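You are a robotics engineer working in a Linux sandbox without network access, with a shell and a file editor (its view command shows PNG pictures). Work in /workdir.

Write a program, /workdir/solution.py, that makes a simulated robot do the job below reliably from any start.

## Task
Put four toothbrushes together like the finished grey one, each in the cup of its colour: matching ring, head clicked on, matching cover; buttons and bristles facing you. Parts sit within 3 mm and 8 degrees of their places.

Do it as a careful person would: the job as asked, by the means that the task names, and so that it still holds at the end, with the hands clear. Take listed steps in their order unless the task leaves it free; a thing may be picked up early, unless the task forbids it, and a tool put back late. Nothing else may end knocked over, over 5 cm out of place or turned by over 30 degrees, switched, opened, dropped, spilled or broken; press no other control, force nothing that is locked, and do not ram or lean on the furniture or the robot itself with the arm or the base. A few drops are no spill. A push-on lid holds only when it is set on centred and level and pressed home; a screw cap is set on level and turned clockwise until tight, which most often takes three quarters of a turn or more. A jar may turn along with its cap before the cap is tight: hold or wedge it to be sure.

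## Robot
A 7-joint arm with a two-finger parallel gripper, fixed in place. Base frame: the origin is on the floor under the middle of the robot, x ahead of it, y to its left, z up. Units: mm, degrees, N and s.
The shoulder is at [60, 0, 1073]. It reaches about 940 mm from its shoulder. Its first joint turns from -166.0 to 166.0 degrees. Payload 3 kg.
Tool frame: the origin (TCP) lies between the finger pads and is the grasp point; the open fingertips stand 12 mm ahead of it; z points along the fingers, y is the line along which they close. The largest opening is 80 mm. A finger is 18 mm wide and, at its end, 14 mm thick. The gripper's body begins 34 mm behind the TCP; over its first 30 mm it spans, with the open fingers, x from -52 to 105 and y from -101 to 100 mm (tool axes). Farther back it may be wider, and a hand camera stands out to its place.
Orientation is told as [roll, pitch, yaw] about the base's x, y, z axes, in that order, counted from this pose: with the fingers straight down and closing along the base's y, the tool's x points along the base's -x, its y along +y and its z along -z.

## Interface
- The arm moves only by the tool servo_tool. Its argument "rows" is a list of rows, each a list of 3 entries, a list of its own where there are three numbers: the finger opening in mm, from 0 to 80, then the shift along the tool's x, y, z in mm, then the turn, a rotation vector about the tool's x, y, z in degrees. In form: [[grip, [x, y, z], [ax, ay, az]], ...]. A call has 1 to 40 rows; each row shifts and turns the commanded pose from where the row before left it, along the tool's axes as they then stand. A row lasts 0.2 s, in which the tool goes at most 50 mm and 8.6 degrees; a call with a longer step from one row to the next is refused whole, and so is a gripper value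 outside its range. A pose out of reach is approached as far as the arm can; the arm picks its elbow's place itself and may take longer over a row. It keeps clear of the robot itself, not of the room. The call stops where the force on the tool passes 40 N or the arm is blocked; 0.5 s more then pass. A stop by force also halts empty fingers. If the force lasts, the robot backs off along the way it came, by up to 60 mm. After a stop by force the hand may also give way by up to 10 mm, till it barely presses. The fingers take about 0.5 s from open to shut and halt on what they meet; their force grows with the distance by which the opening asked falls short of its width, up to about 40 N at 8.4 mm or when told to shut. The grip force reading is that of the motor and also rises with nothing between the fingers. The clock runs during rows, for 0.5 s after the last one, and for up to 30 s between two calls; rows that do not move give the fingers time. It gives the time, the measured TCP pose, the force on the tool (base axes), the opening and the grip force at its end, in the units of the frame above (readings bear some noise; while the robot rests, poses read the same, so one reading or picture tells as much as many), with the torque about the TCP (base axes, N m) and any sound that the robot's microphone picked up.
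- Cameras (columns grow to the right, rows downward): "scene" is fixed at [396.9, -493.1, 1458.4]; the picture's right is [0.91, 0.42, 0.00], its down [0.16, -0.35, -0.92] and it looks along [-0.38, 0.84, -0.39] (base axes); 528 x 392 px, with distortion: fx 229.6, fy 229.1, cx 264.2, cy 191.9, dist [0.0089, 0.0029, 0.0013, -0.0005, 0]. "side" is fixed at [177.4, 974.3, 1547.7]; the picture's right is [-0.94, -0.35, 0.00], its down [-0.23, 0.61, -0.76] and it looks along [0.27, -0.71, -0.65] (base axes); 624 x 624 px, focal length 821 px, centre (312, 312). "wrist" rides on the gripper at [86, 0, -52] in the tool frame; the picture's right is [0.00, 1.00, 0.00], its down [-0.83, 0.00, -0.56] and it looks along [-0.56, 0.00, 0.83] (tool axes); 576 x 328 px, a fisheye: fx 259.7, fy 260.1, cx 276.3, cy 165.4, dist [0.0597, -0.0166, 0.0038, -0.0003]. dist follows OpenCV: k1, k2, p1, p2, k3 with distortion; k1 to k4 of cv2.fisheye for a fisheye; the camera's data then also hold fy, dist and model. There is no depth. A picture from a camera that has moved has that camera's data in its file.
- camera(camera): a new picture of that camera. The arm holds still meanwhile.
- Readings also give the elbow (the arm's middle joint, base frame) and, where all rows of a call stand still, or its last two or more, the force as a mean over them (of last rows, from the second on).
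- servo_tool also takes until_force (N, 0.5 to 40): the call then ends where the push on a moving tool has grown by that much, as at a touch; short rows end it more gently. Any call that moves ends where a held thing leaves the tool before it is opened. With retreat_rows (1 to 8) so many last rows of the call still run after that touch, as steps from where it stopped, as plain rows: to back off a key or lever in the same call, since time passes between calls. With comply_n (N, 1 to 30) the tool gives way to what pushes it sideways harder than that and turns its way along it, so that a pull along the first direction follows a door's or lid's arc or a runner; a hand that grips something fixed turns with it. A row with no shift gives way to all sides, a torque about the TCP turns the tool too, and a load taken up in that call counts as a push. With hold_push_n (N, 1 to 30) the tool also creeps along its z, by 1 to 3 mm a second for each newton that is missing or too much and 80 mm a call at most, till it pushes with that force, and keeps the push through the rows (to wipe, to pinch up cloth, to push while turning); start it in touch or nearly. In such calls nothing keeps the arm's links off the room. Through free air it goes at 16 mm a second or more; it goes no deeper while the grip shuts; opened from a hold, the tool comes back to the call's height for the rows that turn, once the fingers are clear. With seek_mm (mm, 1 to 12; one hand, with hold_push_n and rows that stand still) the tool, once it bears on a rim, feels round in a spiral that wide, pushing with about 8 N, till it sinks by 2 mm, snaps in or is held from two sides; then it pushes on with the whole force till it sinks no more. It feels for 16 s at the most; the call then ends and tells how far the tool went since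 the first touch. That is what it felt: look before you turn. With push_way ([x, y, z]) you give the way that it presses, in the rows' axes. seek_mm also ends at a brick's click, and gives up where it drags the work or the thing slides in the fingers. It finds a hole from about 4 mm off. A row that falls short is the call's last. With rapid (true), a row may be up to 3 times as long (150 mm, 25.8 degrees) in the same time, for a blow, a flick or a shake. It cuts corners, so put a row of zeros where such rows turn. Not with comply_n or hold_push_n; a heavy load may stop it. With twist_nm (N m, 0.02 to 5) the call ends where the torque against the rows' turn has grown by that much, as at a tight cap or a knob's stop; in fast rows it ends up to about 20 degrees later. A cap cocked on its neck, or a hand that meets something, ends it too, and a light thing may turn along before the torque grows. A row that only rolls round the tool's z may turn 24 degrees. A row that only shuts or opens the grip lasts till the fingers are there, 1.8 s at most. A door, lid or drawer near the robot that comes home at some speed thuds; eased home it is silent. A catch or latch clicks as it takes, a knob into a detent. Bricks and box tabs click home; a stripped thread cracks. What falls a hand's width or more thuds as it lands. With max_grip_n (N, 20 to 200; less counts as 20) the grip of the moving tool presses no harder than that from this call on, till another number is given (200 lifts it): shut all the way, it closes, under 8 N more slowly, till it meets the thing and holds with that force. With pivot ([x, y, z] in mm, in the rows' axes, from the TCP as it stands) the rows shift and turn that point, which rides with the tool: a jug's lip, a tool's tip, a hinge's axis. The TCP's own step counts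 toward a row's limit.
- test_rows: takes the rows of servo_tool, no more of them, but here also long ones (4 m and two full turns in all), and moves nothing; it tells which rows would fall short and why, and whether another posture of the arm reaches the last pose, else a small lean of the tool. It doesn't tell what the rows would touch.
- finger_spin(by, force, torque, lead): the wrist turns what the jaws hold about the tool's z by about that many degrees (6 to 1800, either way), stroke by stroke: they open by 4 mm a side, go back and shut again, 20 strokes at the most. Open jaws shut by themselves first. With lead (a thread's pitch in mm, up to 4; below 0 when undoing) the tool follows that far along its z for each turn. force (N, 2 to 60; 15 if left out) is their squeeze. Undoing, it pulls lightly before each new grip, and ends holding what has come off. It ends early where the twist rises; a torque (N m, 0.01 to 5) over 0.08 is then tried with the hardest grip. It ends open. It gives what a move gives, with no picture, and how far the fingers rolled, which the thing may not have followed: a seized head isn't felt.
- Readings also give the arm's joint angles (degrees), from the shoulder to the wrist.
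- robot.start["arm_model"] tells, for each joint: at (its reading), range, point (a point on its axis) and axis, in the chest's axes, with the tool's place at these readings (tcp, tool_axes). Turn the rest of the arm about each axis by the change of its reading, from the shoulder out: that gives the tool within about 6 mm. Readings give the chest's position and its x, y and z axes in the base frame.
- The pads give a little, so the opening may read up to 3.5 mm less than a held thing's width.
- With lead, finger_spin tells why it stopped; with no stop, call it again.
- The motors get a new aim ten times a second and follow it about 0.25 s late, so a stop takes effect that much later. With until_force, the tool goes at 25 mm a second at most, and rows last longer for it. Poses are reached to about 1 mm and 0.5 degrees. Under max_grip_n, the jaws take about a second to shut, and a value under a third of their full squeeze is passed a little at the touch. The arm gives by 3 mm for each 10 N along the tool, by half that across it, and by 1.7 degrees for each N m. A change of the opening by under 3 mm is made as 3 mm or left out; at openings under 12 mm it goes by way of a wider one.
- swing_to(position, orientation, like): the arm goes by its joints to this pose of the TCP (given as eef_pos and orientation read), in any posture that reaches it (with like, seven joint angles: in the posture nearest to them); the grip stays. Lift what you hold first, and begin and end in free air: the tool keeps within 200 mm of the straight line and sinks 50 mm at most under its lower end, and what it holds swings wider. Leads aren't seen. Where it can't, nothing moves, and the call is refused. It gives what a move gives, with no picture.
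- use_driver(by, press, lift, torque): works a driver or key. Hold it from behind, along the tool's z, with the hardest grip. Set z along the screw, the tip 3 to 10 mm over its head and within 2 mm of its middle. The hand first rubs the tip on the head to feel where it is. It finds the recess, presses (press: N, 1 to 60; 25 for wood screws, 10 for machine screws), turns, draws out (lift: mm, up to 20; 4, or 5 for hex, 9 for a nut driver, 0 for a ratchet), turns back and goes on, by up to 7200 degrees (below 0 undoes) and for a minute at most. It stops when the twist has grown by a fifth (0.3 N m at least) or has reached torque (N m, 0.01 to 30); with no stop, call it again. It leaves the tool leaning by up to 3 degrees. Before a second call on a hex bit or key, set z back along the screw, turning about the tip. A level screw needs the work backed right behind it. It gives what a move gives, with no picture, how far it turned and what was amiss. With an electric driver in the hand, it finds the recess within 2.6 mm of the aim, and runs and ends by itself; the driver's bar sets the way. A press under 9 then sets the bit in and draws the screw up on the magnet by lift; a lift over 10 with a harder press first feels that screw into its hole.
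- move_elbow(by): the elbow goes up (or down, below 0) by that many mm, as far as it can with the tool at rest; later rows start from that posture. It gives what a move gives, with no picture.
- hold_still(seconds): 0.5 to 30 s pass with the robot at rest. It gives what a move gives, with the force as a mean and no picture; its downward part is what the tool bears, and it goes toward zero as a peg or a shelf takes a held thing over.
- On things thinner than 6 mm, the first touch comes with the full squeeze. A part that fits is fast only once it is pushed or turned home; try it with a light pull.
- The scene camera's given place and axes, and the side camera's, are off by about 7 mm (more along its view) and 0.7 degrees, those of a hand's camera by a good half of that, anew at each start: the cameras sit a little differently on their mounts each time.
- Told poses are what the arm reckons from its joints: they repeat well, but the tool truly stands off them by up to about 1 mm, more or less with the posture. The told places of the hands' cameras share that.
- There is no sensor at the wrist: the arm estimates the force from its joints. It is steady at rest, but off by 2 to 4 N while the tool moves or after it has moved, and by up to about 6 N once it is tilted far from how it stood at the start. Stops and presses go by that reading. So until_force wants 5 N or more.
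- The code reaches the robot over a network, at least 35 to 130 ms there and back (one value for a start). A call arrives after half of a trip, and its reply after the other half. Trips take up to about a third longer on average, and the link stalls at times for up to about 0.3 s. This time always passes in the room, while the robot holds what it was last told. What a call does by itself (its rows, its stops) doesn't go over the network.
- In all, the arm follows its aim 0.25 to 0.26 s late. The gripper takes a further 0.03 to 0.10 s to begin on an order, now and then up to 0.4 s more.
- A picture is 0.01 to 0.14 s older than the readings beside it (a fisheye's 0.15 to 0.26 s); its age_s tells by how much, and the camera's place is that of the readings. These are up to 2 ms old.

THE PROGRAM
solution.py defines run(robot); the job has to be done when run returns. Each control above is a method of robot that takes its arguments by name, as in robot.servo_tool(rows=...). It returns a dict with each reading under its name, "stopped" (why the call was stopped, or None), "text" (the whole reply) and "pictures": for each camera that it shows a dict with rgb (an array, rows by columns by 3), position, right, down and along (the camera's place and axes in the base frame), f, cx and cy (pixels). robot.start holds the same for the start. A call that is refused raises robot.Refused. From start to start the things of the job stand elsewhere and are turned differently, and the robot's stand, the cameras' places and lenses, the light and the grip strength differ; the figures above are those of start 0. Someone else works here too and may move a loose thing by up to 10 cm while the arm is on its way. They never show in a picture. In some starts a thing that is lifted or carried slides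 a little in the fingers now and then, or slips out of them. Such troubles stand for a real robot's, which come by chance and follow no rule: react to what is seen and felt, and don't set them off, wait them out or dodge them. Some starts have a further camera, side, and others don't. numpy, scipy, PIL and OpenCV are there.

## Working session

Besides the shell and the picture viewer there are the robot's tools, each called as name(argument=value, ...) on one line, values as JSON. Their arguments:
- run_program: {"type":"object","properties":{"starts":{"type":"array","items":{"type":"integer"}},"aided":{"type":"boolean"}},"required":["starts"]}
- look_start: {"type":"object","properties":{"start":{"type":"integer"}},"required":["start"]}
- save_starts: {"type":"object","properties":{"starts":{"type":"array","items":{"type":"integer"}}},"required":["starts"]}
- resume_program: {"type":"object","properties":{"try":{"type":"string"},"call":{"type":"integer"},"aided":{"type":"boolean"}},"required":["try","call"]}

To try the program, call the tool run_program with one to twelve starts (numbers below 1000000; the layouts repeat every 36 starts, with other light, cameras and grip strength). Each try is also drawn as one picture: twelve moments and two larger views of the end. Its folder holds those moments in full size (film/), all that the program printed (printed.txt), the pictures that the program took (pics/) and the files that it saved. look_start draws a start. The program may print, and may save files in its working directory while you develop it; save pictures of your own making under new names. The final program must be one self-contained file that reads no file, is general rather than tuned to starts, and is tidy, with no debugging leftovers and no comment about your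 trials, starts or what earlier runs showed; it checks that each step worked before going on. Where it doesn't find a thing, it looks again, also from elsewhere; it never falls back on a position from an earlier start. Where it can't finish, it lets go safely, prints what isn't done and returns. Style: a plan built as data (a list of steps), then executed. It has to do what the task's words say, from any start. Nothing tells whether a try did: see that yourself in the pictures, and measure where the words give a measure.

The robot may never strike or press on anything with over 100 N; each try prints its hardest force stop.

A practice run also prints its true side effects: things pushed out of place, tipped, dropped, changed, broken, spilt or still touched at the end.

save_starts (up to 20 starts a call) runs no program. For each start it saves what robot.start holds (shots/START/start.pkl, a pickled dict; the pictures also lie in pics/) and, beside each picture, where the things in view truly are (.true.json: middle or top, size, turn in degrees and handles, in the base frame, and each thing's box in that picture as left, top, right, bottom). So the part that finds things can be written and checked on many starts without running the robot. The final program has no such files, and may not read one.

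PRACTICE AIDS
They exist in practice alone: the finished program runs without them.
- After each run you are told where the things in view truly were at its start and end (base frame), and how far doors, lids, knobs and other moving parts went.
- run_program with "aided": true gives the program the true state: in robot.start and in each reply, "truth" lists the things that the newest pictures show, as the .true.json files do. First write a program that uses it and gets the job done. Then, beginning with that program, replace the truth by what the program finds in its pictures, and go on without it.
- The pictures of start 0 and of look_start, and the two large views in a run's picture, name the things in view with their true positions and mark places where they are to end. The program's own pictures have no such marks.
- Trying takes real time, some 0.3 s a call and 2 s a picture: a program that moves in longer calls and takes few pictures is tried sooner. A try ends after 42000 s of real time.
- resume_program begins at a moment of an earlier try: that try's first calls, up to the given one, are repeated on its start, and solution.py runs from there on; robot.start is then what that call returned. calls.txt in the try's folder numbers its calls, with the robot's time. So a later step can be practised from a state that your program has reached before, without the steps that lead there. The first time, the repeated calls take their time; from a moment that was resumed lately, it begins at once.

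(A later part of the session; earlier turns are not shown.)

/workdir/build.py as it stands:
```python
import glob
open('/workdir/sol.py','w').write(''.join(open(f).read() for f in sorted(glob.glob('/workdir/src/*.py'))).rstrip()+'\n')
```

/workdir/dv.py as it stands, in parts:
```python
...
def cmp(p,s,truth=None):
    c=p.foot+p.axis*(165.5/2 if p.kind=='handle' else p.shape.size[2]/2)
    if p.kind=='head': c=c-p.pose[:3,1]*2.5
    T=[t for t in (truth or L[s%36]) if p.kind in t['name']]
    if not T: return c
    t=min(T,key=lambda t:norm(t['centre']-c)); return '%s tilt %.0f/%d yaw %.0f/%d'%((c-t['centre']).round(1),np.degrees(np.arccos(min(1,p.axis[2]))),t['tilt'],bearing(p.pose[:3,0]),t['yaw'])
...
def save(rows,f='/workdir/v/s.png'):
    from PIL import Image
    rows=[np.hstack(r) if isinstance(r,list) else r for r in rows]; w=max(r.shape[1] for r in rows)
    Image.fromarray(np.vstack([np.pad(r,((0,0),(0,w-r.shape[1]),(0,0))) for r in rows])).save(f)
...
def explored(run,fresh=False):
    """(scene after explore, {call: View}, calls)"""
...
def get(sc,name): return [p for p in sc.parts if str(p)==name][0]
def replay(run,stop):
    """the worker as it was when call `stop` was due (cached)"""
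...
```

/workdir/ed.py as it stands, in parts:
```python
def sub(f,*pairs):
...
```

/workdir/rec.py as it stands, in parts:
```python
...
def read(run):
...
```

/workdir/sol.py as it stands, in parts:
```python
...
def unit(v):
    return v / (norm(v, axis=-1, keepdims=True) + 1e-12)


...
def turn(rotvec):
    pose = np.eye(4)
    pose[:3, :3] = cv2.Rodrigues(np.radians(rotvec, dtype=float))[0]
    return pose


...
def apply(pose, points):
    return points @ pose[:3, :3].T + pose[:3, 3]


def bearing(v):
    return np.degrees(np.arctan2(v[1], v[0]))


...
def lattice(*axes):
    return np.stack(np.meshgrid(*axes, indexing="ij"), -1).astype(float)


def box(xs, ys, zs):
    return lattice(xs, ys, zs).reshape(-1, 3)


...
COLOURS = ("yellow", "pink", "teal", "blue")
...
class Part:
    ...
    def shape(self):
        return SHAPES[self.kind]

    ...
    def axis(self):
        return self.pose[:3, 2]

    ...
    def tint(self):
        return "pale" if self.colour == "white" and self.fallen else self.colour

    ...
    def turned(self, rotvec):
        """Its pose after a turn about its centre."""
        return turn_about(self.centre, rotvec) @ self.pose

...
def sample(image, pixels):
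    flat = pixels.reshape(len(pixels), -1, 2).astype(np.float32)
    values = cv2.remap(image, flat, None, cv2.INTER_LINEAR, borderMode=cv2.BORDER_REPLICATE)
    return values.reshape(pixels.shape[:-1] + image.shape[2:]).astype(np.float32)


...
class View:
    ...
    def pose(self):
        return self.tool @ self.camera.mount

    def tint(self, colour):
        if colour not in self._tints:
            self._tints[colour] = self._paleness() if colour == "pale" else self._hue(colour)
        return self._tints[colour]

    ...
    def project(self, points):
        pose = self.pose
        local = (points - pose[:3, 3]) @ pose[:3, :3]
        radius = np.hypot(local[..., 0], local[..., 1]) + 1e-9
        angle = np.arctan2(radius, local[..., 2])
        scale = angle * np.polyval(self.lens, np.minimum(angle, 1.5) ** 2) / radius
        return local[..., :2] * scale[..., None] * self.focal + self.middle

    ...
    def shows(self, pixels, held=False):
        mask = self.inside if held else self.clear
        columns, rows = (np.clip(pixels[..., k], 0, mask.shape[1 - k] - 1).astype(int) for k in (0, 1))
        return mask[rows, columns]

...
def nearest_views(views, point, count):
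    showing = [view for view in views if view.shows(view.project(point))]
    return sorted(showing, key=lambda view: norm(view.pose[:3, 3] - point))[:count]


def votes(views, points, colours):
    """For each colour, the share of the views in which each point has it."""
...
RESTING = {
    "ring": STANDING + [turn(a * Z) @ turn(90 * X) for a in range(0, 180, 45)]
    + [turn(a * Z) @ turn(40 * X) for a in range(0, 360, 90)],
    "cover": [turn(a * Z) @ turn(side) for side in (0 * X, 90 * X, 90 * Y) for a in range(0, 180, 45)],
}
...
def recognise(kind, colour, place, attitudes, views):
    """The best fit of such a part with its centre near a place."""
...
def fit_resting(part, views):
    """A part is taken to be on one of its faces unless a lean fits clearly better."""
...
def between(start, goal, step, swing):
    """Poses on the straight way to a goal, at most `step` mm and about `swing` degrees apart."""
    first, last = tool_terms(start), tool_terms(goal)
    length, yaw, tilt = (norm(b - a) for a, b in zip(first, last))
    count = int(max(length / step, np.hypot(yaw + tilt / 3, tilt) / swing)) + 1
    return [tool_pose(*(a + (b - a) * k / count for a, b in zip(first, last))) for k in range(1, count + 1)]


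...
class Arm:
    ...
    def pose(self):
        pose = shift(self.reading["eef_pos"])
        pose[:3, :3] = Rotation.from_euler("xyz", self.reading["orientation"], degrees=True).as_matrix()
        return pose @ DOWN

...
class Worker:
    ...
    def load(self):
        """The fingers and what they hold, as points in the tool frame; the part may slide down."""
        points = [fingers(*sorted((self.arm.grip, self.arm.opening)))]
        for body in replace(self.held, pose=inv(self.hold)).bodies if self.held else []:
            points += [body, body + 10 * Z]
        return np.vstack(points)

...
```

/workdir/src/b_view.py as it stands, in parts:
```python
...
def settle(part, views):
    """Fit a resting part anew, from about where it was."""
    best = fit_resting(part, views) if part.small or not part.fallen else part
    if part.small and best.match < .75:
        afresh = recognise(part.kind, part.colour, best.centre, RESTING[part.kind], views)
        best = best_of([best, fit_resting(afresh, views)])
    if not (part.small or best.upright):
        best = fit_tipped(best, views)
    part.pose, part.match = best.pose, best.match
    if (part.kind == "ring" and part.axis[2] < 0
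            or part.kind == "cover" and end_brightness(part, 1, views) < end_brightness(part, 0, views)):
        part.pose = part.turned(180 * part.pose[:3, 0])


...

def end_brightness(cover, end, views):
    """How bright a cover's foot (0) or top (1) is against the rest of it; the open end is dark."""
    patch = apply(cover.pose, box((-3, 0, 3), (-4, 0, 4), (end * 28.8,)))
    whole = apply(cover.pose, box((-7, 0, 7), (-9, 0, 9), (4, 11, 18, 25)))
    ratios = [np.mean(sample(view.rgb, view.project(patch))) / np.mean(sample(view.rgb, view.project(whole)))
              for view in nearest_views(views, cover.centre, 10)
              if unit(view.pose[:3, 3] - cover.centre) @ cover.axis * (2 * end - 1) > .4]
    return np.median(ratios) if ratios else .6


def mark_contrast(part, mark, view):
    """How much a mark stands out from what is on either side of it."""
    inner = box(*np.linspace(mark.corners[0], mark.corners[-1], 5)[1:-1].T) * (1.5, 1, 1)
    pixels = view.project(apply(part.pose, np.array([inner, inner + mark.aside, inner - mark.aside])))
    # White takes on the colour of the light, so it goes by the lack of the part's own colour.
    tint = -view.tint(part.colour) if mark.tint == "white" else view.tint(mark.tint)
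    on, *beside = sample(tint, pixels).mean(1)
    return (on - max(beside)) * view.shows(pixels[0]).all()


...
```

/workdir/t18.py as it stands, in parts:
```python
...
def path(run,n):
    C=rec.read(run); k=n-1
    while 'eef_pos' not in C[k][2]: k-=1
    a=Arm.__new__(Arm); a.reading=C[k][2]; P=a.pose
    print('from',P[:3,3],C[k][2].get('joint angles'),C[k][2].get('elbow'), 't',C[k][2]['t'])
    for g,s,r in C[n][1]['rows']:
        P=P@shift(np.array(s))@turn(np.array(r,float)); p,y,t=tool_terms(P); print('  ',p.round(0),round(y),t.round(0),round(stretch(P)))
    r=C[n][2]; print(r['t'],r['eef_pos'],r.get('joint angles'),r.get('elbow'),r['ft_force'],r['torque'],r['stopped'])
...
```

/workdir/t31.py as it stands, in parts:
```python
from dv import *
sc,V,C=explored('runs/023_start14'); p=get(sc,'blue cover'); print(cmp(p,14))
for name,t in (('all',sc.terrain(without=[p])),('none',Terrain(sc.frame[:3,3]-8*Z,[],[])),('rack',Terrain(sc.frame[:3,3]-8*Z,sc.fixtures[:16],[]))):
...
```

```bash
cd /workdir && awk '{printf "%s%s ", (NR%20==1?"\n"$1":":""), substr($4,1,1)}' runs/041_start2042/calls.txt | tail -32; cat runs/041_start2042/pics/964_wrist.json; ls runs/041_start2042/pics | grep png | tr '\n' ' ' | sed 's/_wrist.png//g' | tail -c 900
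```

```text
281:c s c s s s s c s c s s s s s s s c s c 
301:s c s c s c s c s c s c s c s c s c s c 
321:s c s c s c t s c s c s s s s c s c s s 
341:s s s s c t s c s c s s s s c s s s s s 
361:c s c s c s c s c s c s c s c s c s c s 
381:c s c s c s c t s c s c s c s c t s c s 
401:s s s c s c s s s s s t s c s c s s c s 
421:c s c s c s c s c s c s c s c s c s c s 
441:c s c s c t s c s c s s s s c s c s s s 
461:s c t s c s c s c s c s s s s c s c s s 
481:s s s t s c s c s s c s c s c s c s c s 
501:c s c s c s c s c s c s c s c s c t s c 
521:s c s c s c s s s s c s c s s s s s t m 
541:s c s c s c s c t s c s s s s c s c s s 
561:s s s t s c s c t s c s s s s c s c s s 
581:s s c t s c s c s c s c s s s s c s c s 
601:s s s s t s c s c s c s c t s c s s s s 
621:c s c s s s s s t s c s c s s c s c s c 
641:s c s c s c s c s c s c s c s c s c s c 
661:s c t s c s c s c m s c s s s s c s c s 
681:s s s s t s c s c s c s c t s c s s s s 
701:c s c s s s s s t s c s c s s c s c s c 
721:s c s c s c s c s c s c s c s c s c s c 
741:s c t s c s c s c m s c s s s s c s c s 
761:s s s s t s c s c s c s c t s c s s s s 
781:c s c s s s s s t s c s c s s c s c s c 
801:s c s c s c s c s c s c s c s c s c s c 
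821:s c t s c s c s c s c s s s s c s c s s 
841:s s s t s c s c s c s c t s c s s s s c 
861:s c s s s s s t s c s c s s c s c s c s 
881:c s c s c s c s c s c s c s c s c s c s 
901:c s c s c s c s {"position": [640.0, 179.0, 1193.2], "right": [-0.7109, 0.7033, 0.0019], "down": [0.5833, 0.588, 0.5603], "along": [0.3929, 0.3995, -0.8283], "f": 259.7, "cx": 276.3, "cy": 165.4, "fy": 260.1, "dist": [0.0597, -0.0166, 0.0038, -0.0003], "model": "fisheye", "age_s": 0.217}340 342 344 346 348 350 352 354 356 358 360 362 365 367 369 372 374 379 382 389 392 394 399 406 408 410 412 414 416 418 420 422 424 426 428 430 433 436 438 440 442 445 451 453 461 463 466 468 470 472 474 476 479 481 483 485 487 489 491 493 496 498 503 506 511 514 516 518 520 525 527 536 538 541 543 545 547 549 551 553 555 557 559 561 563 566 568 571 573 575 577 582 584 594 596 598 600 603 608 610 619 621 624 629 631 636 639 641 643 645 651 653 661 663 665 667 670 675 677 686 688 691 693 695 697 699 701 703 705 707 709 711 713 715 717 721 723 725 728 733 735 743 745 747 749 753 758 760 768 770 773 775 777 779 781 783 785 787 789 791 793 796 798 800 803 805 807 810 815 817 825 827 829 832 835 840 842 850 852 855 857 859 861 863 865 867 869 871 873 875 877 879 881 885 887 889 891 896 898 906 908 910 912 915 921 923 931 933 936 938 940 942 944 946 948 950 952 954 956 958 960 962 964 966 968 
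```

```bash
cd /workdir && cat > t73.py <<'E'
from dv import *
import io,contextlib
for run,stop,name in (('runs/040_start2028',303,'blue cover'),('runs/040_start2028',566,'blue cover'),('runs/040_start2036',496,'teal cover')):
    with contextlib.redirect_stdout(io.StringIO()): w=replay(run,stop)
    p=get(w.scene,name); C=rec.read(run)
    print(run,stop,[c[0][:4] for c in C[stop-7:stop]])
    print(p.centre,p.axis,p.match,bearing(p.pose[:3,0]))
    for c in C[stop-7:stop]:
        if c[0]=='camera': print(cmp(p,0,c[2]['truth']))
E
python t73.py
```

```text
runs/040_start2028 303 ['serv', 'serv', 'test', 'serv', 'came', 'serv', 'came']
[253.27 444.78 883.23] [ 0.  0. -1.] 0.8247165532879819 -29.4368885903881
[-0.7  0.8  1.2] tilt 180/180 yaw -29/150
[-0.7  0.8  1.2] tilt 180/180 yaw -29/150
runs/040_start2028 566 ['serv', 'test', 'move', 'serv', 'came', 'serv', 'came']
[255.17 445.46 883.53] [ 0.  0. -1.] 0.8199246453900709 -150.94611483554598
[-0.8  0.5  1.5] tilt 180/180 yaw -151/-150
[-0.8  0.5  1.5] tilt 180/180 yaw -151/-150
runs/040_start2036 496 ['serv', 'serv', 'test', 'serv', 'came', 'serv', 'came']
[291.13 549.34 882.87] [-0.  0. -1.] 0.8333333333333334 -60.281063223893554
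[0.1 0.3 0.9] tilt 180/180 yaw -60/120
[0.1 0.3 0.9] tilt 180/180 yaw -60/120
```

```bash
cd /workdir && cat > mont.py <<'E'
import sys,numpy as np,cv2
run=sys.argv[1]; ns=[int(a) for a in sys.argv[2:]]
ims=[]
for n in ns:
    im=cv2.imread(f'{run}/pics/{n:03d}_wrist.png'); cv2.putText(im,str(n),(5,20),0,.6,(0,255,255),2); ims.append(im)
while len(ims)%3: ims.append(0*ims[0])
cv2.imwrite('v/m.png',np.vstack([np.hstack(ims[i:i+3]) for i in range(0,len(ims),3)]))
E
python mont.py runs/041_start2042 885 887 889 891 896 898 906 908 910 912 915 921 923 931 933
```

```text
(no output)
```

View /workdir/v/m.png

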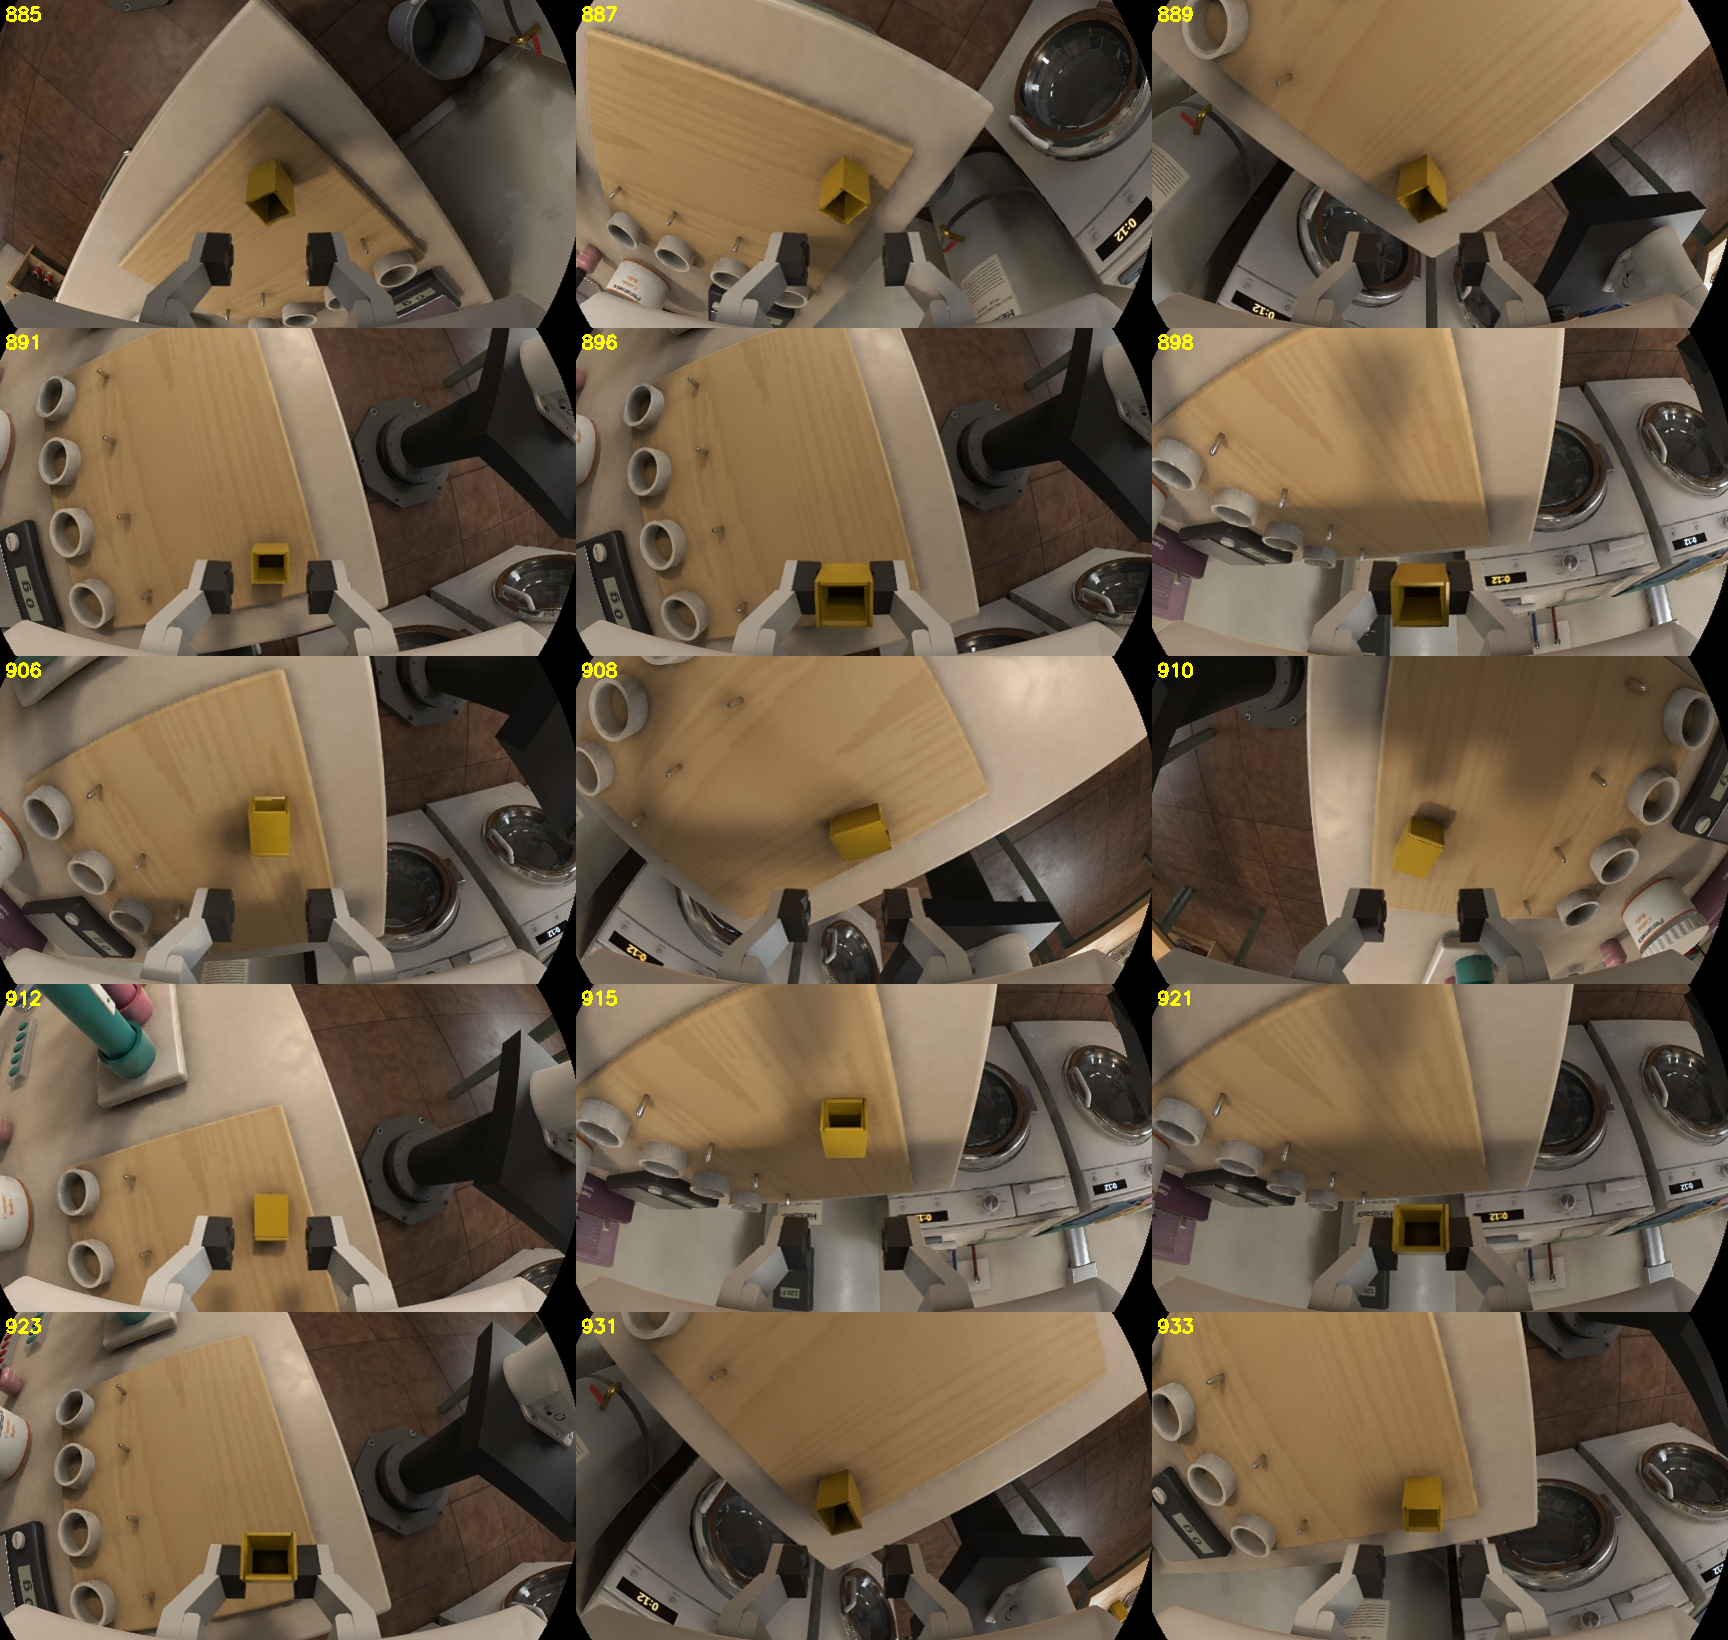

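```bash
cd /workdir && ls -d runs/*/rec.pkl | cut -d/ -f2 | cut -d_ -f1 | uniq -c | tr '\n' ';'; nproc; free -g | head -2; python - <<'E'
import rec
C=rec.read('runs/040_start2028')
print([t for t in C[279][2].get('truth',[]) if 'cover' in t['name']])
print(C[278][0],C[279][0])
E
cat build.py lg.py
```

```text
      3 010;      1 011;      1 012;      1 013;      2 014;      1 015;      2 019;      3 020;      2 022;      6 023;      6 024;      8 025;      2 026;      2 027;      2 028;     10 029;      1 031;      7 038;     12 040;2
               total        used        free      shared  buff/cache   available
Mem:               3           0           3           0           0           3
[{'name': 'bristle cover', 'centre': [247.0, 366.0, 874.0], 'size': [18.0, 21.0, 29.0], 'yaw': -176.0, 'tilt': 0, 'foot_top_z': [860.0, 889.0]}, {'name': 'bristle cover', 'centre': [397.0, 238.0, 874.0], 'size': [18.0, 21.0, 29.0], 'yaw': -47.0, 'tilt': 0, 'foot_top_z': [860.0, 889.0]}, {'name': 'bristle cover', 'centre': [355.0, 407.0, 882.0], 'size': [18.0, 21.0, 29.0], 'yaw': 20.0, 'tilt': 0, 'foot_top_z': [868.0, 897.0]}, {'name': 'bristle cover', 'centre': [334.0, 347.0, 877.0], 'size': [18.0, 21.0, 29.0], 'yaw': 51.0, 'tilt': 90, 'foot_top_z': [868.0, 886.0]}]
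servo_tool camera
import glob
open('/workdir/sol.py','w').write(''.join(open(f).read() for f in sorted(glob.glob('/workdir/src/*.py'))).rstrip()+'\n')
"""compact log: lg.py [-s] RUN...  (-s: only steps with setbacks)"""
import sys,re
for r in [a for a in sys.argv[1:] if a[0]!='-']:
    s=re.sub(r'\nSetback in .*','',open(r+'/log.txt').read())
    s=s.replace('[0. 0. 0.] ','').replace('\n   ',' | ').replace('fit_on ','').replace('; the commanded pose is now the measured one','').replace(' (the readings are from after the stop)','')
    s=re.sub(r' \[[-\d.]+, [-\d.]+, ([-\d.]+)\]',r'',s); s=re.sub(r'(?<![\d])-?0\.(?=[ \]])','0',s); s=re.sub(r'(?<![\d])0\.(?=\d)','.',s); s=re.sub(' +',' ',s).replace('[ ','[').replace(' ]',']').replace(' [0 0 0]','')
    s=re.sub(r'\nSETBACK (\d+) [a-z ]+ -',r' !!\1',s); s=re.sub(r'\n(put_back|withdraw) \d+(?=\n)','',s); s=re.sub(r'\nreview \d+ \| lost \[\]','',s); s=re.sub(r'\n[\d\.inf ]*(?=\n)','',s)
    print('==',r)
    for l in s.split('\n'):
        if '-s' not in sys.argv or '!!' in l or 'Not' in l or 'Error' in l or 'lost' in l: print(l if len(l)<330 else l[:200]+' ... '+l[-110:])
```

```bash
cd /workdir && cat > t74.py <<'E'
"""dataset of rectified cover ends"""
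from dv import *
import io,contextlib,os
os.makedirs('ends',exist_ok=True)
runs=sorted(glob.glob('runs/0[234]*/rec.pkl'))[::-1]
for f in runs[int(sys.argv[1])::2]:
    run=os.path.dirname(f); out='ends/'+os.path.basename(run)+'.pkl'
    if os.path.exists(out): continue
    try: C=rec.read(run)
    except Exception as e: continue
    inst={}
    for i,(n,kw,r) in enumerate(C):
        if n=='camera':
            for t in r.get('truth',[]):
                if 'cover' in t['name'] and t['centre'][2]<890 and t['centre'][2]>800: inst.setdefault((tuple(t['centre']),t['yaw'],t['tilt']),[]).append(i)
    del C
    if not any(k[2]>45 for k in inst) and '040' not in run: continue
    try:
        with contextlib.redirect_stdout(io.StringIO()): sc,V,C=explored(run)
    except BaseException as e: print(run,'skip',repr(e)[:50]); continue
    D=[]
    for (c,yaw,tilt),ns in inst.items():
        c=np.array(c); vs=nearest_views([V[n] for n in ns],c,99)
        if len(vs)<3: continue
        col=COLOURS[votes(vs[:8],c[None],COLOURS).argmax()]
        p=recognise('cover',col,c,RESTING['cover'] if 45<tilt<135 else [turn(yaw*Z)],vs[:8]); p=fit_resting(p,vs[:8])
        if p.match<.6: continue
        if not 45<tilt<135 and (p.axis[2]>0)!=(tilt<45): p.pose=p.turned(180*p.pose[:3,0])
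        obs=[]
        for n in ns:
            v=V[n]
            if v not in vs: continue
            whole=apply(p.pose, box((-7, 0, 7), (-9, 0, 9), (4, 11, 18, 25)))
            for end in (0,1):
                cos=unit(v.pose[:3,3]-p.centre)@p.axis*(2*end-1)
                if cos>.1:
                    P=apply(p.pose,lattice(np.arange(-11,11.1,.5),np.arange(-13,13.1,.5),(end*28.8,))[:,:,0])
                    obs.append(dict(n=n,end=end,cos=cos,lens=apply(inv(p.pose),v.pose[:3,3]),d=norm(v.pose[:3,3]-p.centre),im=sample(v.rgb,v.project(P)),tint=sample(v.tint(col),v.project(P)),shown=v.shows(v.project(P)),whole=sample(v.rgb,v.project(whole))))
        for v in vs: v._tints.clear()
        D.append(dict(run=run,c=c,yaw=yaw,tilt=tilt,col=col,pose=p.pose,obs=obs))
    pickle.dump(D,open(out,'wb')); print(run,[d['tilt'] for d in D],flush=True)
    del sc,V,C
E
export OMP_NUM_THREADS=1; (timeout 570 python t74.py 0 > o1.txt 2>&1 &  timeout 570 python t74.py 1 > o2.txt 2>&1; wait); cat o1.txt o2.txt
```

```text
runs/040_start2037 [0, 23, 0, 0]
runs/040_start2035 [0, 0, 0, 0, 0, 0]
runs/040_start2033 [90, 0, 0, 0, 0, 0, 0]
runs/040_start2031 [0, 0, 0, 0, 0]
runs/040_start2029 [0, 0, 0, 0, 0, 0]
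runs/040_start2018 [90, 0, 0, 0, 90, 0]
runs/038_start2027 [18, 0, 90, 0, 0, 0, 0]
runs/029_start116 skip End('call 12 move_elbow')
runs/029_start110 [90, 0, 0, 0, 0]
runs/025_start24 [90, 0, 0, 0, 0, 0, 0]
runs/023_start4 [0, 0, 0, 90, 0, 90]
runs/022_start1 [0, 0, 92, 0, 92, 0, 92, 91, 0, 0, 0, 0, 0, 0]
runs/040_start2036 [0, 0, 0, 0, 90, 0, 0, 90, 0, 90, 0, 90, 90, 90, 90, 90, 90, 90, 90, 90, 180, 90]
runs/040_start2034 [0, 0, 0, 0]
runs/040_start2032 [0, 0, 0, 0]
runs/040_start2030 [0, 0, 0, 0, 0, 0, 0]
runs/040_start2028 [0, 0, 0, 0, 0, 90, 180, 90, 90, 90, 180, 0, 90, 0]
runs/040_start2017 [0, 0, 92, 0, 0, 0, 0]
runs/029_start125 [90, 0, 0, 0, 0, 0, 0]
runs/029_start112 [0, 0, 0, 90, 0]
runs/029_start109 skip End('call 2 move_elbow')
runs/023_start17 [90, 0, 0, 0, 0, 0]
runs/020_start26 skip End('call 7 camera')
```

```bash
cd /workdir && cat > t75.py <<'E'
from dv import *
D=[d for f in sorted(glob.glob('ends/*.pkl')) for d in pickle.load(open(f,'rb'))]
Ly=[d for d in D if 45<d['tilt']<135]
tiles=[]
for k,d in enumerate(Ly):
    rows=[]
    for end in (0,1):
        o=sorted([o for o in d['obs'] if o['end']==end and o['shown'].mean()>.8],key=lambda o:-o['cos']/o['d'])[:3]
        ims=[cv2.resize(np.clip(x['im']*1.4,0,255).astype(np.uint8),(70,60)) for x in o]+[np.zeros((60,70,3),np.uint8)]*(3-len(o))
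        rows.append(np.hstack(ims))
    t=np.pad(np.vstack(rows),((16,0),(0,10),(0,0)),constant_values=255); cv2.putText(t,f"{k} {d['run'][-4:]}",(2,12),0,.45,(0,0,0)); tiles.append(t)
while len(tiles)%7: tiles.append(0*tiles[0])
save([tiles[i:i+7] for i in range(0,len(tiles),7)])
E
python t75.py
```

```text
(no output)
```

View /workdir/v/s.png

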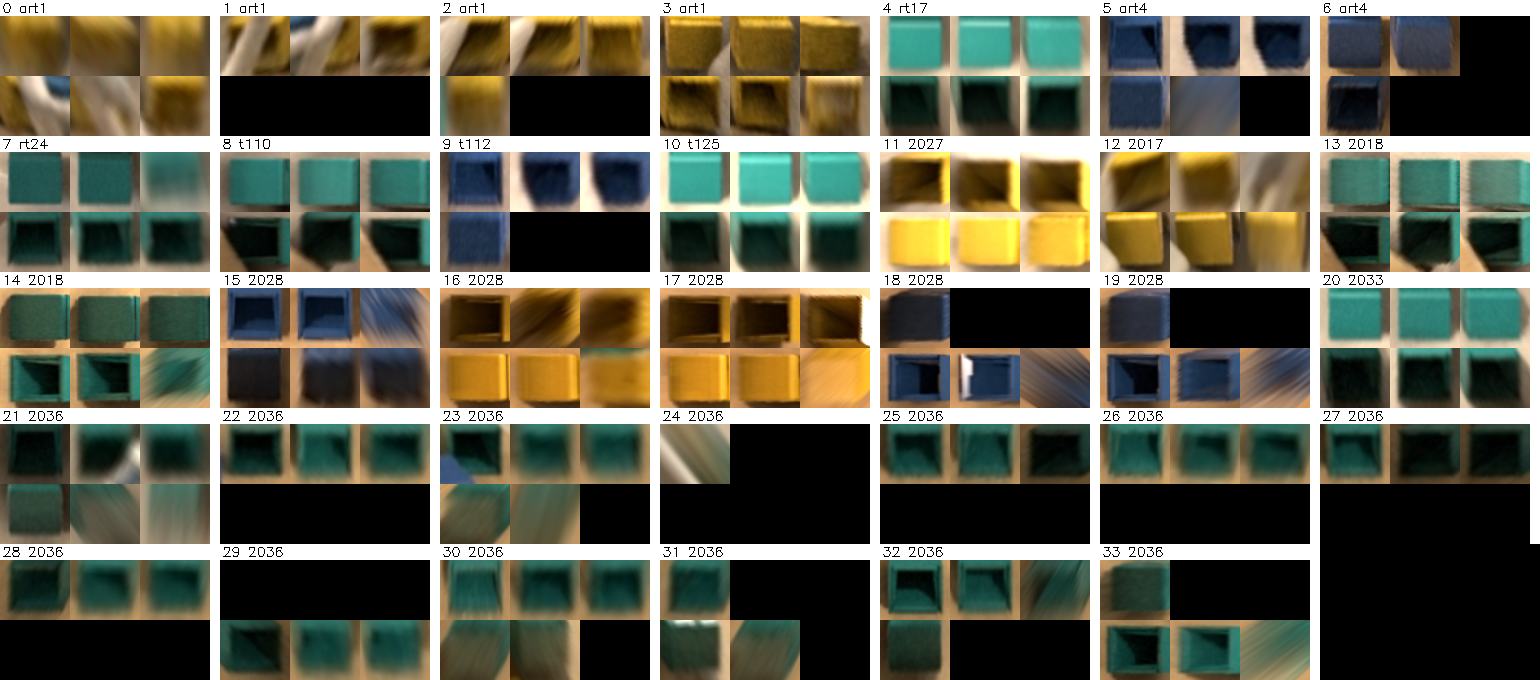

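```bash
cd /workdir && cat > t76.py <<'E'
from dv import *
D=[d for f in sorted(glob.glob('ends/*.pkl')) for d in pickle.load(open(f,'rb'))]
lab='-00110111010011000111000-000010001'
k=0
for d in D:
    d['open']=0
    if 45<d['tilt']<135: d['open']=None if lab[k]=='-' else int(lab[k]); d['k']=k; k+=1
G=lattice(np.arange(-11,11.1,.5),np.arange(-13,13.1,.5)); inset=np.min((8.75,10.4)-abs(G),-1)
def feats(o):
    L=np.log(ndimage.uniform_filter(o['im'].mean(2),3)+6)
    rim=(inset>.7)&(inset<1.6); inner=inset>2.5; face=inset>1
    return [np.median(L[rim])-np.percentile(L[inner],10), np.ptp(np.percentile(L[face],[5,75])), np.percentile(L[rim],40)-np.percentile(L[inner],5), np.percentile(L[rim],30)-np.percentile(L[inner],15)]
if __name__=='__main__':
  R=np.array([[o['end']==d['open'],o['cos'],o['d'],*feats(o)] for d in D if d['open'] is not None for o in d['obs'] if o['shown'][inset>0].mean()>.95 and o['tint'][inset>1].mean()>.5])
  for (c0,c1),(d0,d1) in itertools.product([(.25,.4),(.4,.55),(.55,.75),(.75,1)],[(0,170),(170,280),(280,420),(420,999)]):
    s=R[(R[:,1]>c0)&(R[:,1]<=c1)&(R[:,2]>d0)&(R[:,2]<=d1)]
    a,b=s[s[:,0]==1],s[s[:,0]==0]
    print((c0,d0),len(a),len(b),*[f"| {np.percentile(a[:,j],[0,10,50]) if len(a) else ''} {np.percentile(b[:,j],[50,90,100]) if len(b) else ''}" for j in (3,4,5)])
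E
python t76.py
```

```text
(0.25, 0) 7 13 | [0.44 0.84 1.29] [0.08 0.22 0.27] | [0.39 0.72 1.06] [0.16 0.2  0.21] | [0.43 0.82 1.27] [0.07 0.14 0.15]
(0.25, 170) 12 52 | [0.37 0.67 1.24] [0.   0.13 0.23] | [0.29 0.54 0.95] [0.17 0.35 0.53] | [0.39 0.64 1.23] [-0.    0.12  0.27]
(0.25, 280) 32 69 | [0.17 0.53 1.11] [0.09 0.21 0.41] | [0.33 0.47 0.98] [0.16 0.39 0.67] | [0.26 0.51 1.03] [0.04 0.2  0.38]
(0.25, 420) 18 17 | [0.48 0.49 0.63] [0.12 0.3  0.34] | [0.4  0.43 0.58] [0.19 0.26 0.34] | [0.46 0.5  0.57] [0.05 0.17 0.23]
(0.4, 0) 11 18 | [0.47 0.48 0.97] [0.09 0.15 0.2 ] | [0.39 0.41 0.86] [0.1  0.17 0.25] | [0.5  0.51 0.93] [0.08 0.13 0.18]
(0.4, 170) 12 104 | [0.42 0.5  1.07] [0.05 0.12 0.39] | [0.47 0.5  0.65] [0.09 0.22 0.35] | [0.41 0.53 1.08] [0.03 0.11 0.29]
(0.4, 280) 50 49 | [0.42 0.76 1.25] [0.07 0.22 0.38] | [0.37 0.55 0.93] [0.12 0.22 0.4 ] | [0.47 0.73 1.19] [0.06 0.21 0.4 ]
(0.4, 420) 29 96 | [0.36 0.79 1.27] [0.08 0.24 0.42] | [0.28 0.59 0.97] [0.13 0.2  0.42] | [0.36 0.78 1.2 ] [0.06 0.17 0.44]
(0.55, 0) 30 186 | [0.5  0.75 1.09] [0.06 0.18 0.94] | [0.49 0.64 0.92] [0.07 0.25 1.43] | [0.51 0.76 1.11] [0.04 0.15 0.96]
(0.55, 170) 24 184 | [0.43 0.49 1.15] [0.03 0.12 0.27] | [0.26 0.43 0.85] [0.06 0.16 0.44] | [0.44 0.69 1.13] [0.02 0.1  0.34]
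(0.55, 280) 47 421 | [0.5  0.76 1.15] [0.04 0.16 0.3 ] | [0.38 0.5  0.75] [0.07 0.18 0.81] | [0.53 0.74 1.07] [0.02 0.12 0.28]
(0.55, 420) 69 565 | [0.5  0.65 0.94] [0.07 0.23 0.46] | [0.31 0.41 0.72] [0.1  0.18 0.69] | [0.41 0.64 0.94] [0.05 0.15 0.41]
(0.75, 0) 20 412 | [0.68 0.83 1.61] [0.04 0.19 0.48] | [0.49 0.74 1.19] [0.06 0.29 0.64] | [0.66 0.89 1.63] [0.03 0.16 0.44]
(0.75, 170) 5 344 | [1.06 1.07 1.2 ] [0.04 0.12 0.36] | [0.67 0.71 0.9 ] [0.05 0.1  0.85] | [1.07 1.09 1.2 ] [0.01 0.09 0.49]
(0.75, 280) 32 1230 | [0.69 0.79 1.28] [0.03 0.14 0.33] | [0.34 0.57 1.07] [0.07 0.14 0.71] | [0.7  0.8  1.52] [0.01 0.1  0.24]
(0.75, 420) 15 243 | [0.74 0.86 1.17] [0.07 0.2  0.77] | [0.46 0.55 1.04] [0.09 0.16 1.2 ] | [0.74 0.84 1.24] [0.04 0.15 0.24]
```

```bash
cd /workdir && cat > e6.py <<'E'
import ed
ed.sub('b_view.py',
 'part.kind == "cover" and end_brightness(part, 1, views) < end_brightness(part, 0, views)):','part.kind == "cover" and hollowness(part, 1, views) > hollowness(part, 0, views)):',
 ('def end_brightness(','def mark_contrast('),'''def hollowness(cover, end, views):
    """How much darker than its rim a cover's foot (0) or top (1) gets inside. A closed end is evenly
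    lit, and one that is not seen counts as in between."""
    patch = box(np.linspace(-7.6, 7.6, 13), np.linspace(-9.2, 9.2, 15), (end * 28.8,))
    rim = (abs(patch[:, :2]) == patch[-1, :2]).any(1)
    levels = [np.log(sample(view.rgb, view.project(apply(cover.pose, patch))).mean(1) + 6)
              for view in nearest_views(views, cover.centre, 10)
              if unit(view.pose[:3, 3] - cover.centre) @ cover.axis * (2 * end - 1) > .3]
    return np.median([np.percentile(level[rim], 40) - np.percentile(level[~rim], 5) for level in levels] or [.35])


''')
E
cat ed.py; python e6.py; grep -n -A14 "^def hollowness" src/b_view.py
cat > t77.py <<'E'
from t76 import *
patch = box(np.linspace(-7.6, 7.6, 13), np.linspace(-9.2, 9.2, 15), (0,)); rim = (abs(patch[:, :2]) == patch[-1, :2]).any(1)
def f(o):
    L=np.log(sample(o['im'],((patch[:,:2]+(11,13))*2)[:,::-1]).mean(1)+6); return np.percentile(L[rim], 40) - np.percentile(L[~rim], 5)
out=[]
for d in D:
    if d['open'] is None: continue
    ns=sorted({o['n'] for o in d['obs']}); groups=np.split(ns,np.where(np.diff(ns)>12)[0]+1)
    for g in groups:
        O=sorted([o for o in d['obs'] if o['n'] in g],key=lambda o:o['d'])[:10]
        h=[np.median([f(o) for o in O if o['end']==e and o['cos']>.3] or [.35]) for e in (d['open'],1-d['open'])]
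        out.append((h[0]-h[1],d['run'][-9:],d['tilt'],d.get('k'),len(O),np.round(h,2)))
out.sort(key=lambda x:x[0]); print(len(out)); [print(x) for x in out[:14]]
E
python t77.py; ls runs/041_start2043/film; grep -n . runs/041_start2043/printed.txt | cut -c1-100
```

```text
def sub(f,*pairs):
    f='/workdir/src/'+f; s=open(f).read()
    for a,b in zip(pairs[::2],pairs[1::2]):
        if isinstance(a,tuple):
            i=s.index(a[0]); j=s.index(a[1],i+1) if a[1] else len(s); s=s[:i]+b+s[j:]
        else:
            assert s.count(a)==1,(s.count(a),a); s=s.replace(a,b)
    open(f,'w').write(s)
420:def hollowness(cover, end, views):
421-    """How much darker than its rim a cover's foot (0) or top (1) gets inside. A closed end is evenly
422-    lit, and one that is not seen counts as in between."""
423-    patch = box(np.linspace(-7.6, 7.6, 13), np.linspace(-9.2, 9.2, 15), (end * 28.8,))
424-    rim = (abs(patch[:, :2]) == patch[-1, :2]).any(1)
425-    levels = [np.log(sample(view.rgb, view.project(apply(cover.pose, patch))).mean(1) + 6)
426-              for view in nearest_views(views, cover.centre, 10)
427-              if unit(view.pose[:3, 3] - cover.centre) @ cover.axis * (2 * end - 1) > .3]
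428-    return np.median([np.percentile(level[rim], 40) - np.percentile(level[~rim], 5) for level in levels] or [.35])
429-
430-
431-def mark_contrast(part, mark, view):
432-    """How much a mark stands out from what is on either side of it."""
433-    inner = box(*np.linspace(mark.corners[0], mark.corners[-1], 5)[1:-1].T) * (1.5, 1, 1)
434-    pixels = view.project(apply(part.pose, np.array([inner, inner + mark.aside, inner - mark.aside])))
470
(-0.29210624694824217, '_start112', 90, 9, 3, array([0.06, 0.35]))
(0.0, '3_start17', 90, 4, 4, array([0.35, 0.35]))
(0.0, '_start110', 90, 8, 1, array([0.35, 0.35]))
(0.0, '_start110', 90, 8, 1, array([0.35, 0.35]))
(0.0, '_start112', 90, 9, 1, array([0.35, 0.35]))
(0.0, '_start125', 90, 10, 2, array([0.35, 0.35]))
(0.0, 'start2027', 90, 11, 1, array([0.35, 0.35]))
(0.0, 'start2018', 90, 13, 2, array([0.35, 0.35]))
(0.0, 'start2018', 90, 13, 1, array([0.35, 0.35]))
(0.0, 'start2018', 90, 13, 1, array([0.35, 0.35]))
(0.0, 'start2037', 23, None, 5, array([0.35, 0.35]))
(0.0612002372741699, 'start2028', 0, None, 3, array([0.35, 0.29]))
(0.098673105, 'start2017', 92, 12, 10, array([0.44, 0.34], dtype=float32))
(0.10095558166503904, 'start2033', 0, None, 3, array([0.35, 0.25]))
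00_0s.png
01_49s.png
02_112s.png
03_180s.png
04_288s.png
05_450s.png
06_630s.png
07_873s.png
08_1077s.png
09_1329s.png
10_1553s.png
11_1870s.png
1:Setback in fit on yellow handle - the arm fell short (stopped in row 9: the held thing left the to
2:Not done: the yellow brush lacks its handle, ring, head, cover.
3:Not done: the teal brush lacks its cover.
```

```bash
cd /workdir && python - <<'E'
import json,glob,numpy as np
R='runs/041_start2043'
calls=[l.split() for l in open(R+'/calls.txt')]
cam=[c for c in calls if c[3]=='camera']
P=sorted(glob.glob(R+'/pics/*_wrist.json'),key=lambda f:int(f.split('/')[-1].split('_')[0]))[1:]
print(len(cam),len(P))
for c,f in zip(cam,P):
    if 270<float(c[1])<640:
        j=json.load(open(f)); print(c[0],c[1],f.split('/')[-1][:3],np.round(j['position']).astype(int),end=' ; ')
E
python - <<'E'
import cv2,numpy as np
R='/workdir/runs/041_start2043/film/'
ims=[cv2.imread(R+f) for f in ('04_288s.png','05_450s.png','06_630s.png')]
print(ims[0].shape)
h,w=ims[0].shape[:2]
cv2.imwrite('/workdir/v/m.png',np.hstack([cv2.resize(im[int(h*.4):,int(w*.1):int(w*.55)],None,fx=2.4,fy=2.4,interpolation=cv2.INTER_CUBIC) for im in ims]))
E
```

```text
432 432
135 271.7 164 [ 441  570 1112] ; 137 274.9 166 [ 436  504 1115] ; 139 279.1 168 [ 540  447 1111] ; 141 282.8 170 [ 583  476 1107] ; 146 291.8 176 [ 583  476 1106] ; 148 297.1 178 [ 402  454 1128] ; 157 313.0 188 [ 301  378 1210] ; 159 315.1 190 [ 398  279 1212] ; 161 317.1 192 [ 491  180 1210] ; 163 319.1 194 [ 587   82 1210] ; 165 321.4 197 [ 691  185 1210] ; 167 323.4 199 [ 600  286 1212] ; 169 326.5 201 [ 505  383 1211] ; 171 328.5 203 [ 408  482 1211] ; 173 331.2 205 [ 455  584 1211] ; 175 333.4 207 [ 563  465 1211] ; 177 339.1 210 [ 680  348 1210] ; 179 340.9 212 [ 737  248 1211] ; 181 344.1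 214 [ 745  390 1210] ; 183 346.4 216 [ 633  531 1212] ; 186 358.9 220 [ 450  561 1114] ; 188 362.7 222 [ 515  490 1056] ; 190 367.5 224 [ 630  566 1092] ; 192 374.9 226 [417 582 997] ; 197 383.9 232 [ 419  582 1000] ; 199 390.1 234 [321 340 990] ; 207 404.8 243 [ 276  404 1210] ; 209 406.8 245 [ 373  305 1211] ; 211 408.9 247 [ 467  206 1211] ; 213 410.9 249 [ 564  108 1211] ; 215 413.2 251 [ 671  212 1211] ; 217 415.2 253 [ 576  311 1211] ; 219 418.3 255 [ 481  408 1210] ; 221 420.3 257 [ 383  507 1211] ; 223 423.0 259 [ 428  604 1211] ; 225 425.0 262 [ 540  490 1211] ; 227 430.7 264 [ 659  376 1212] ; 229 432.5 266 [ 723  276 1210] ; 231 435.8 268 [ 724  417 1211] ; 233 438.0 270 [ 610  555 1210] ; 236 456.5 274 [390 342 984] ; 238 461.9 276 [364 468 987] ; 241 471.7 279 [ 488  486 1038] ; 243 479.1 282 [308 334 986] ; 248 488.1 287 [308 335 986] ; 250 494.8 289 [516 276 984] ; 258 509.9 298 [ 252  428 1211] ; 260 512.0 300 [ 348  330 1210] ; 262 514.0 302 [ 443  232 1210] ; 264 516.1 304 [ 539  132 1211] ; 266 518.3 306 [ 648  237 1210] ; 268 520.4 308 [ 552  337 1210] ; 270 523.4 310 [ 455  433 1211] ; 272 525.4 312 [ 360  534 1212] ; 274 527.9 314 [ 400  622 1211] ; 276 529.9 316 [ 520  517 1211] ; 278 535.6 319 [ 635  400 1211] ; 280 537.4 321 [ 709  306 1210] ; 282 540.7 323 [ 708  446 1210] ; 284 542.9 325 [ 583  576 1210] ; 287 554.8 328 [496 341 983] ; 289 559.6 330 [366 342 983] ; 291 564.5 333 [368 459 984] ; 293 571.3 335 [459 332 977] ; 298 580.3 340 [458 332 977] ; 300 584.0 342 [477 346 978] ; 308 598.7 351 [ 302  379 1211] ; 310 600.8 353 [ 397  278 1210] ; 312 602.8 355 [ 492  181 1210] ; 314 604.9 357 [ 588   81 1210] ; 316 607.1 359 [ 691  186 1211] ; 318 609.2 361 [ 599  286 1211] ; 320 612.2 363 [ 505  382 1210] ; 322 614.3 365 [ 408  483 1211] ; 324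 617.0 367 [ 455  584 1211] ; 326 619.2 369 [ 564  466 1211] ; 328 624.9 371 [ 679  348 1211] ; 330 626.7 373 [ 737  248 1210] ; 332 629.9 376 [ 744  390 1210] ; 334 632.2 378 [ 633  530 1211] ; (400, 640, 3)
```

View /workdir/v/m.png

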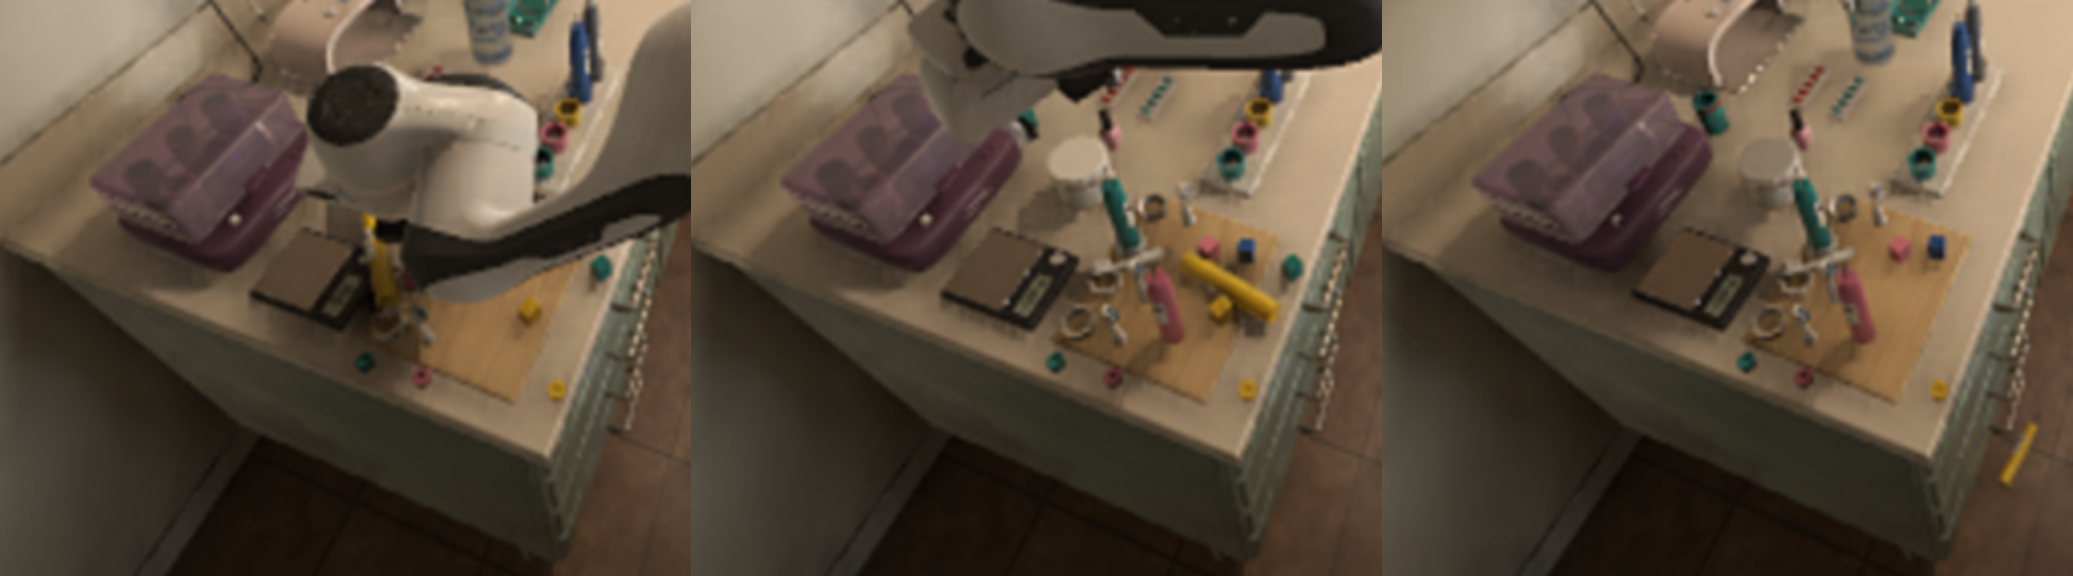

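```bash
cd /workdir && python mont.py runs/041_start2043 176 178 203 222 234 274 276 279 282 287 289 328 335 340 342
```

```text
(no output)
```

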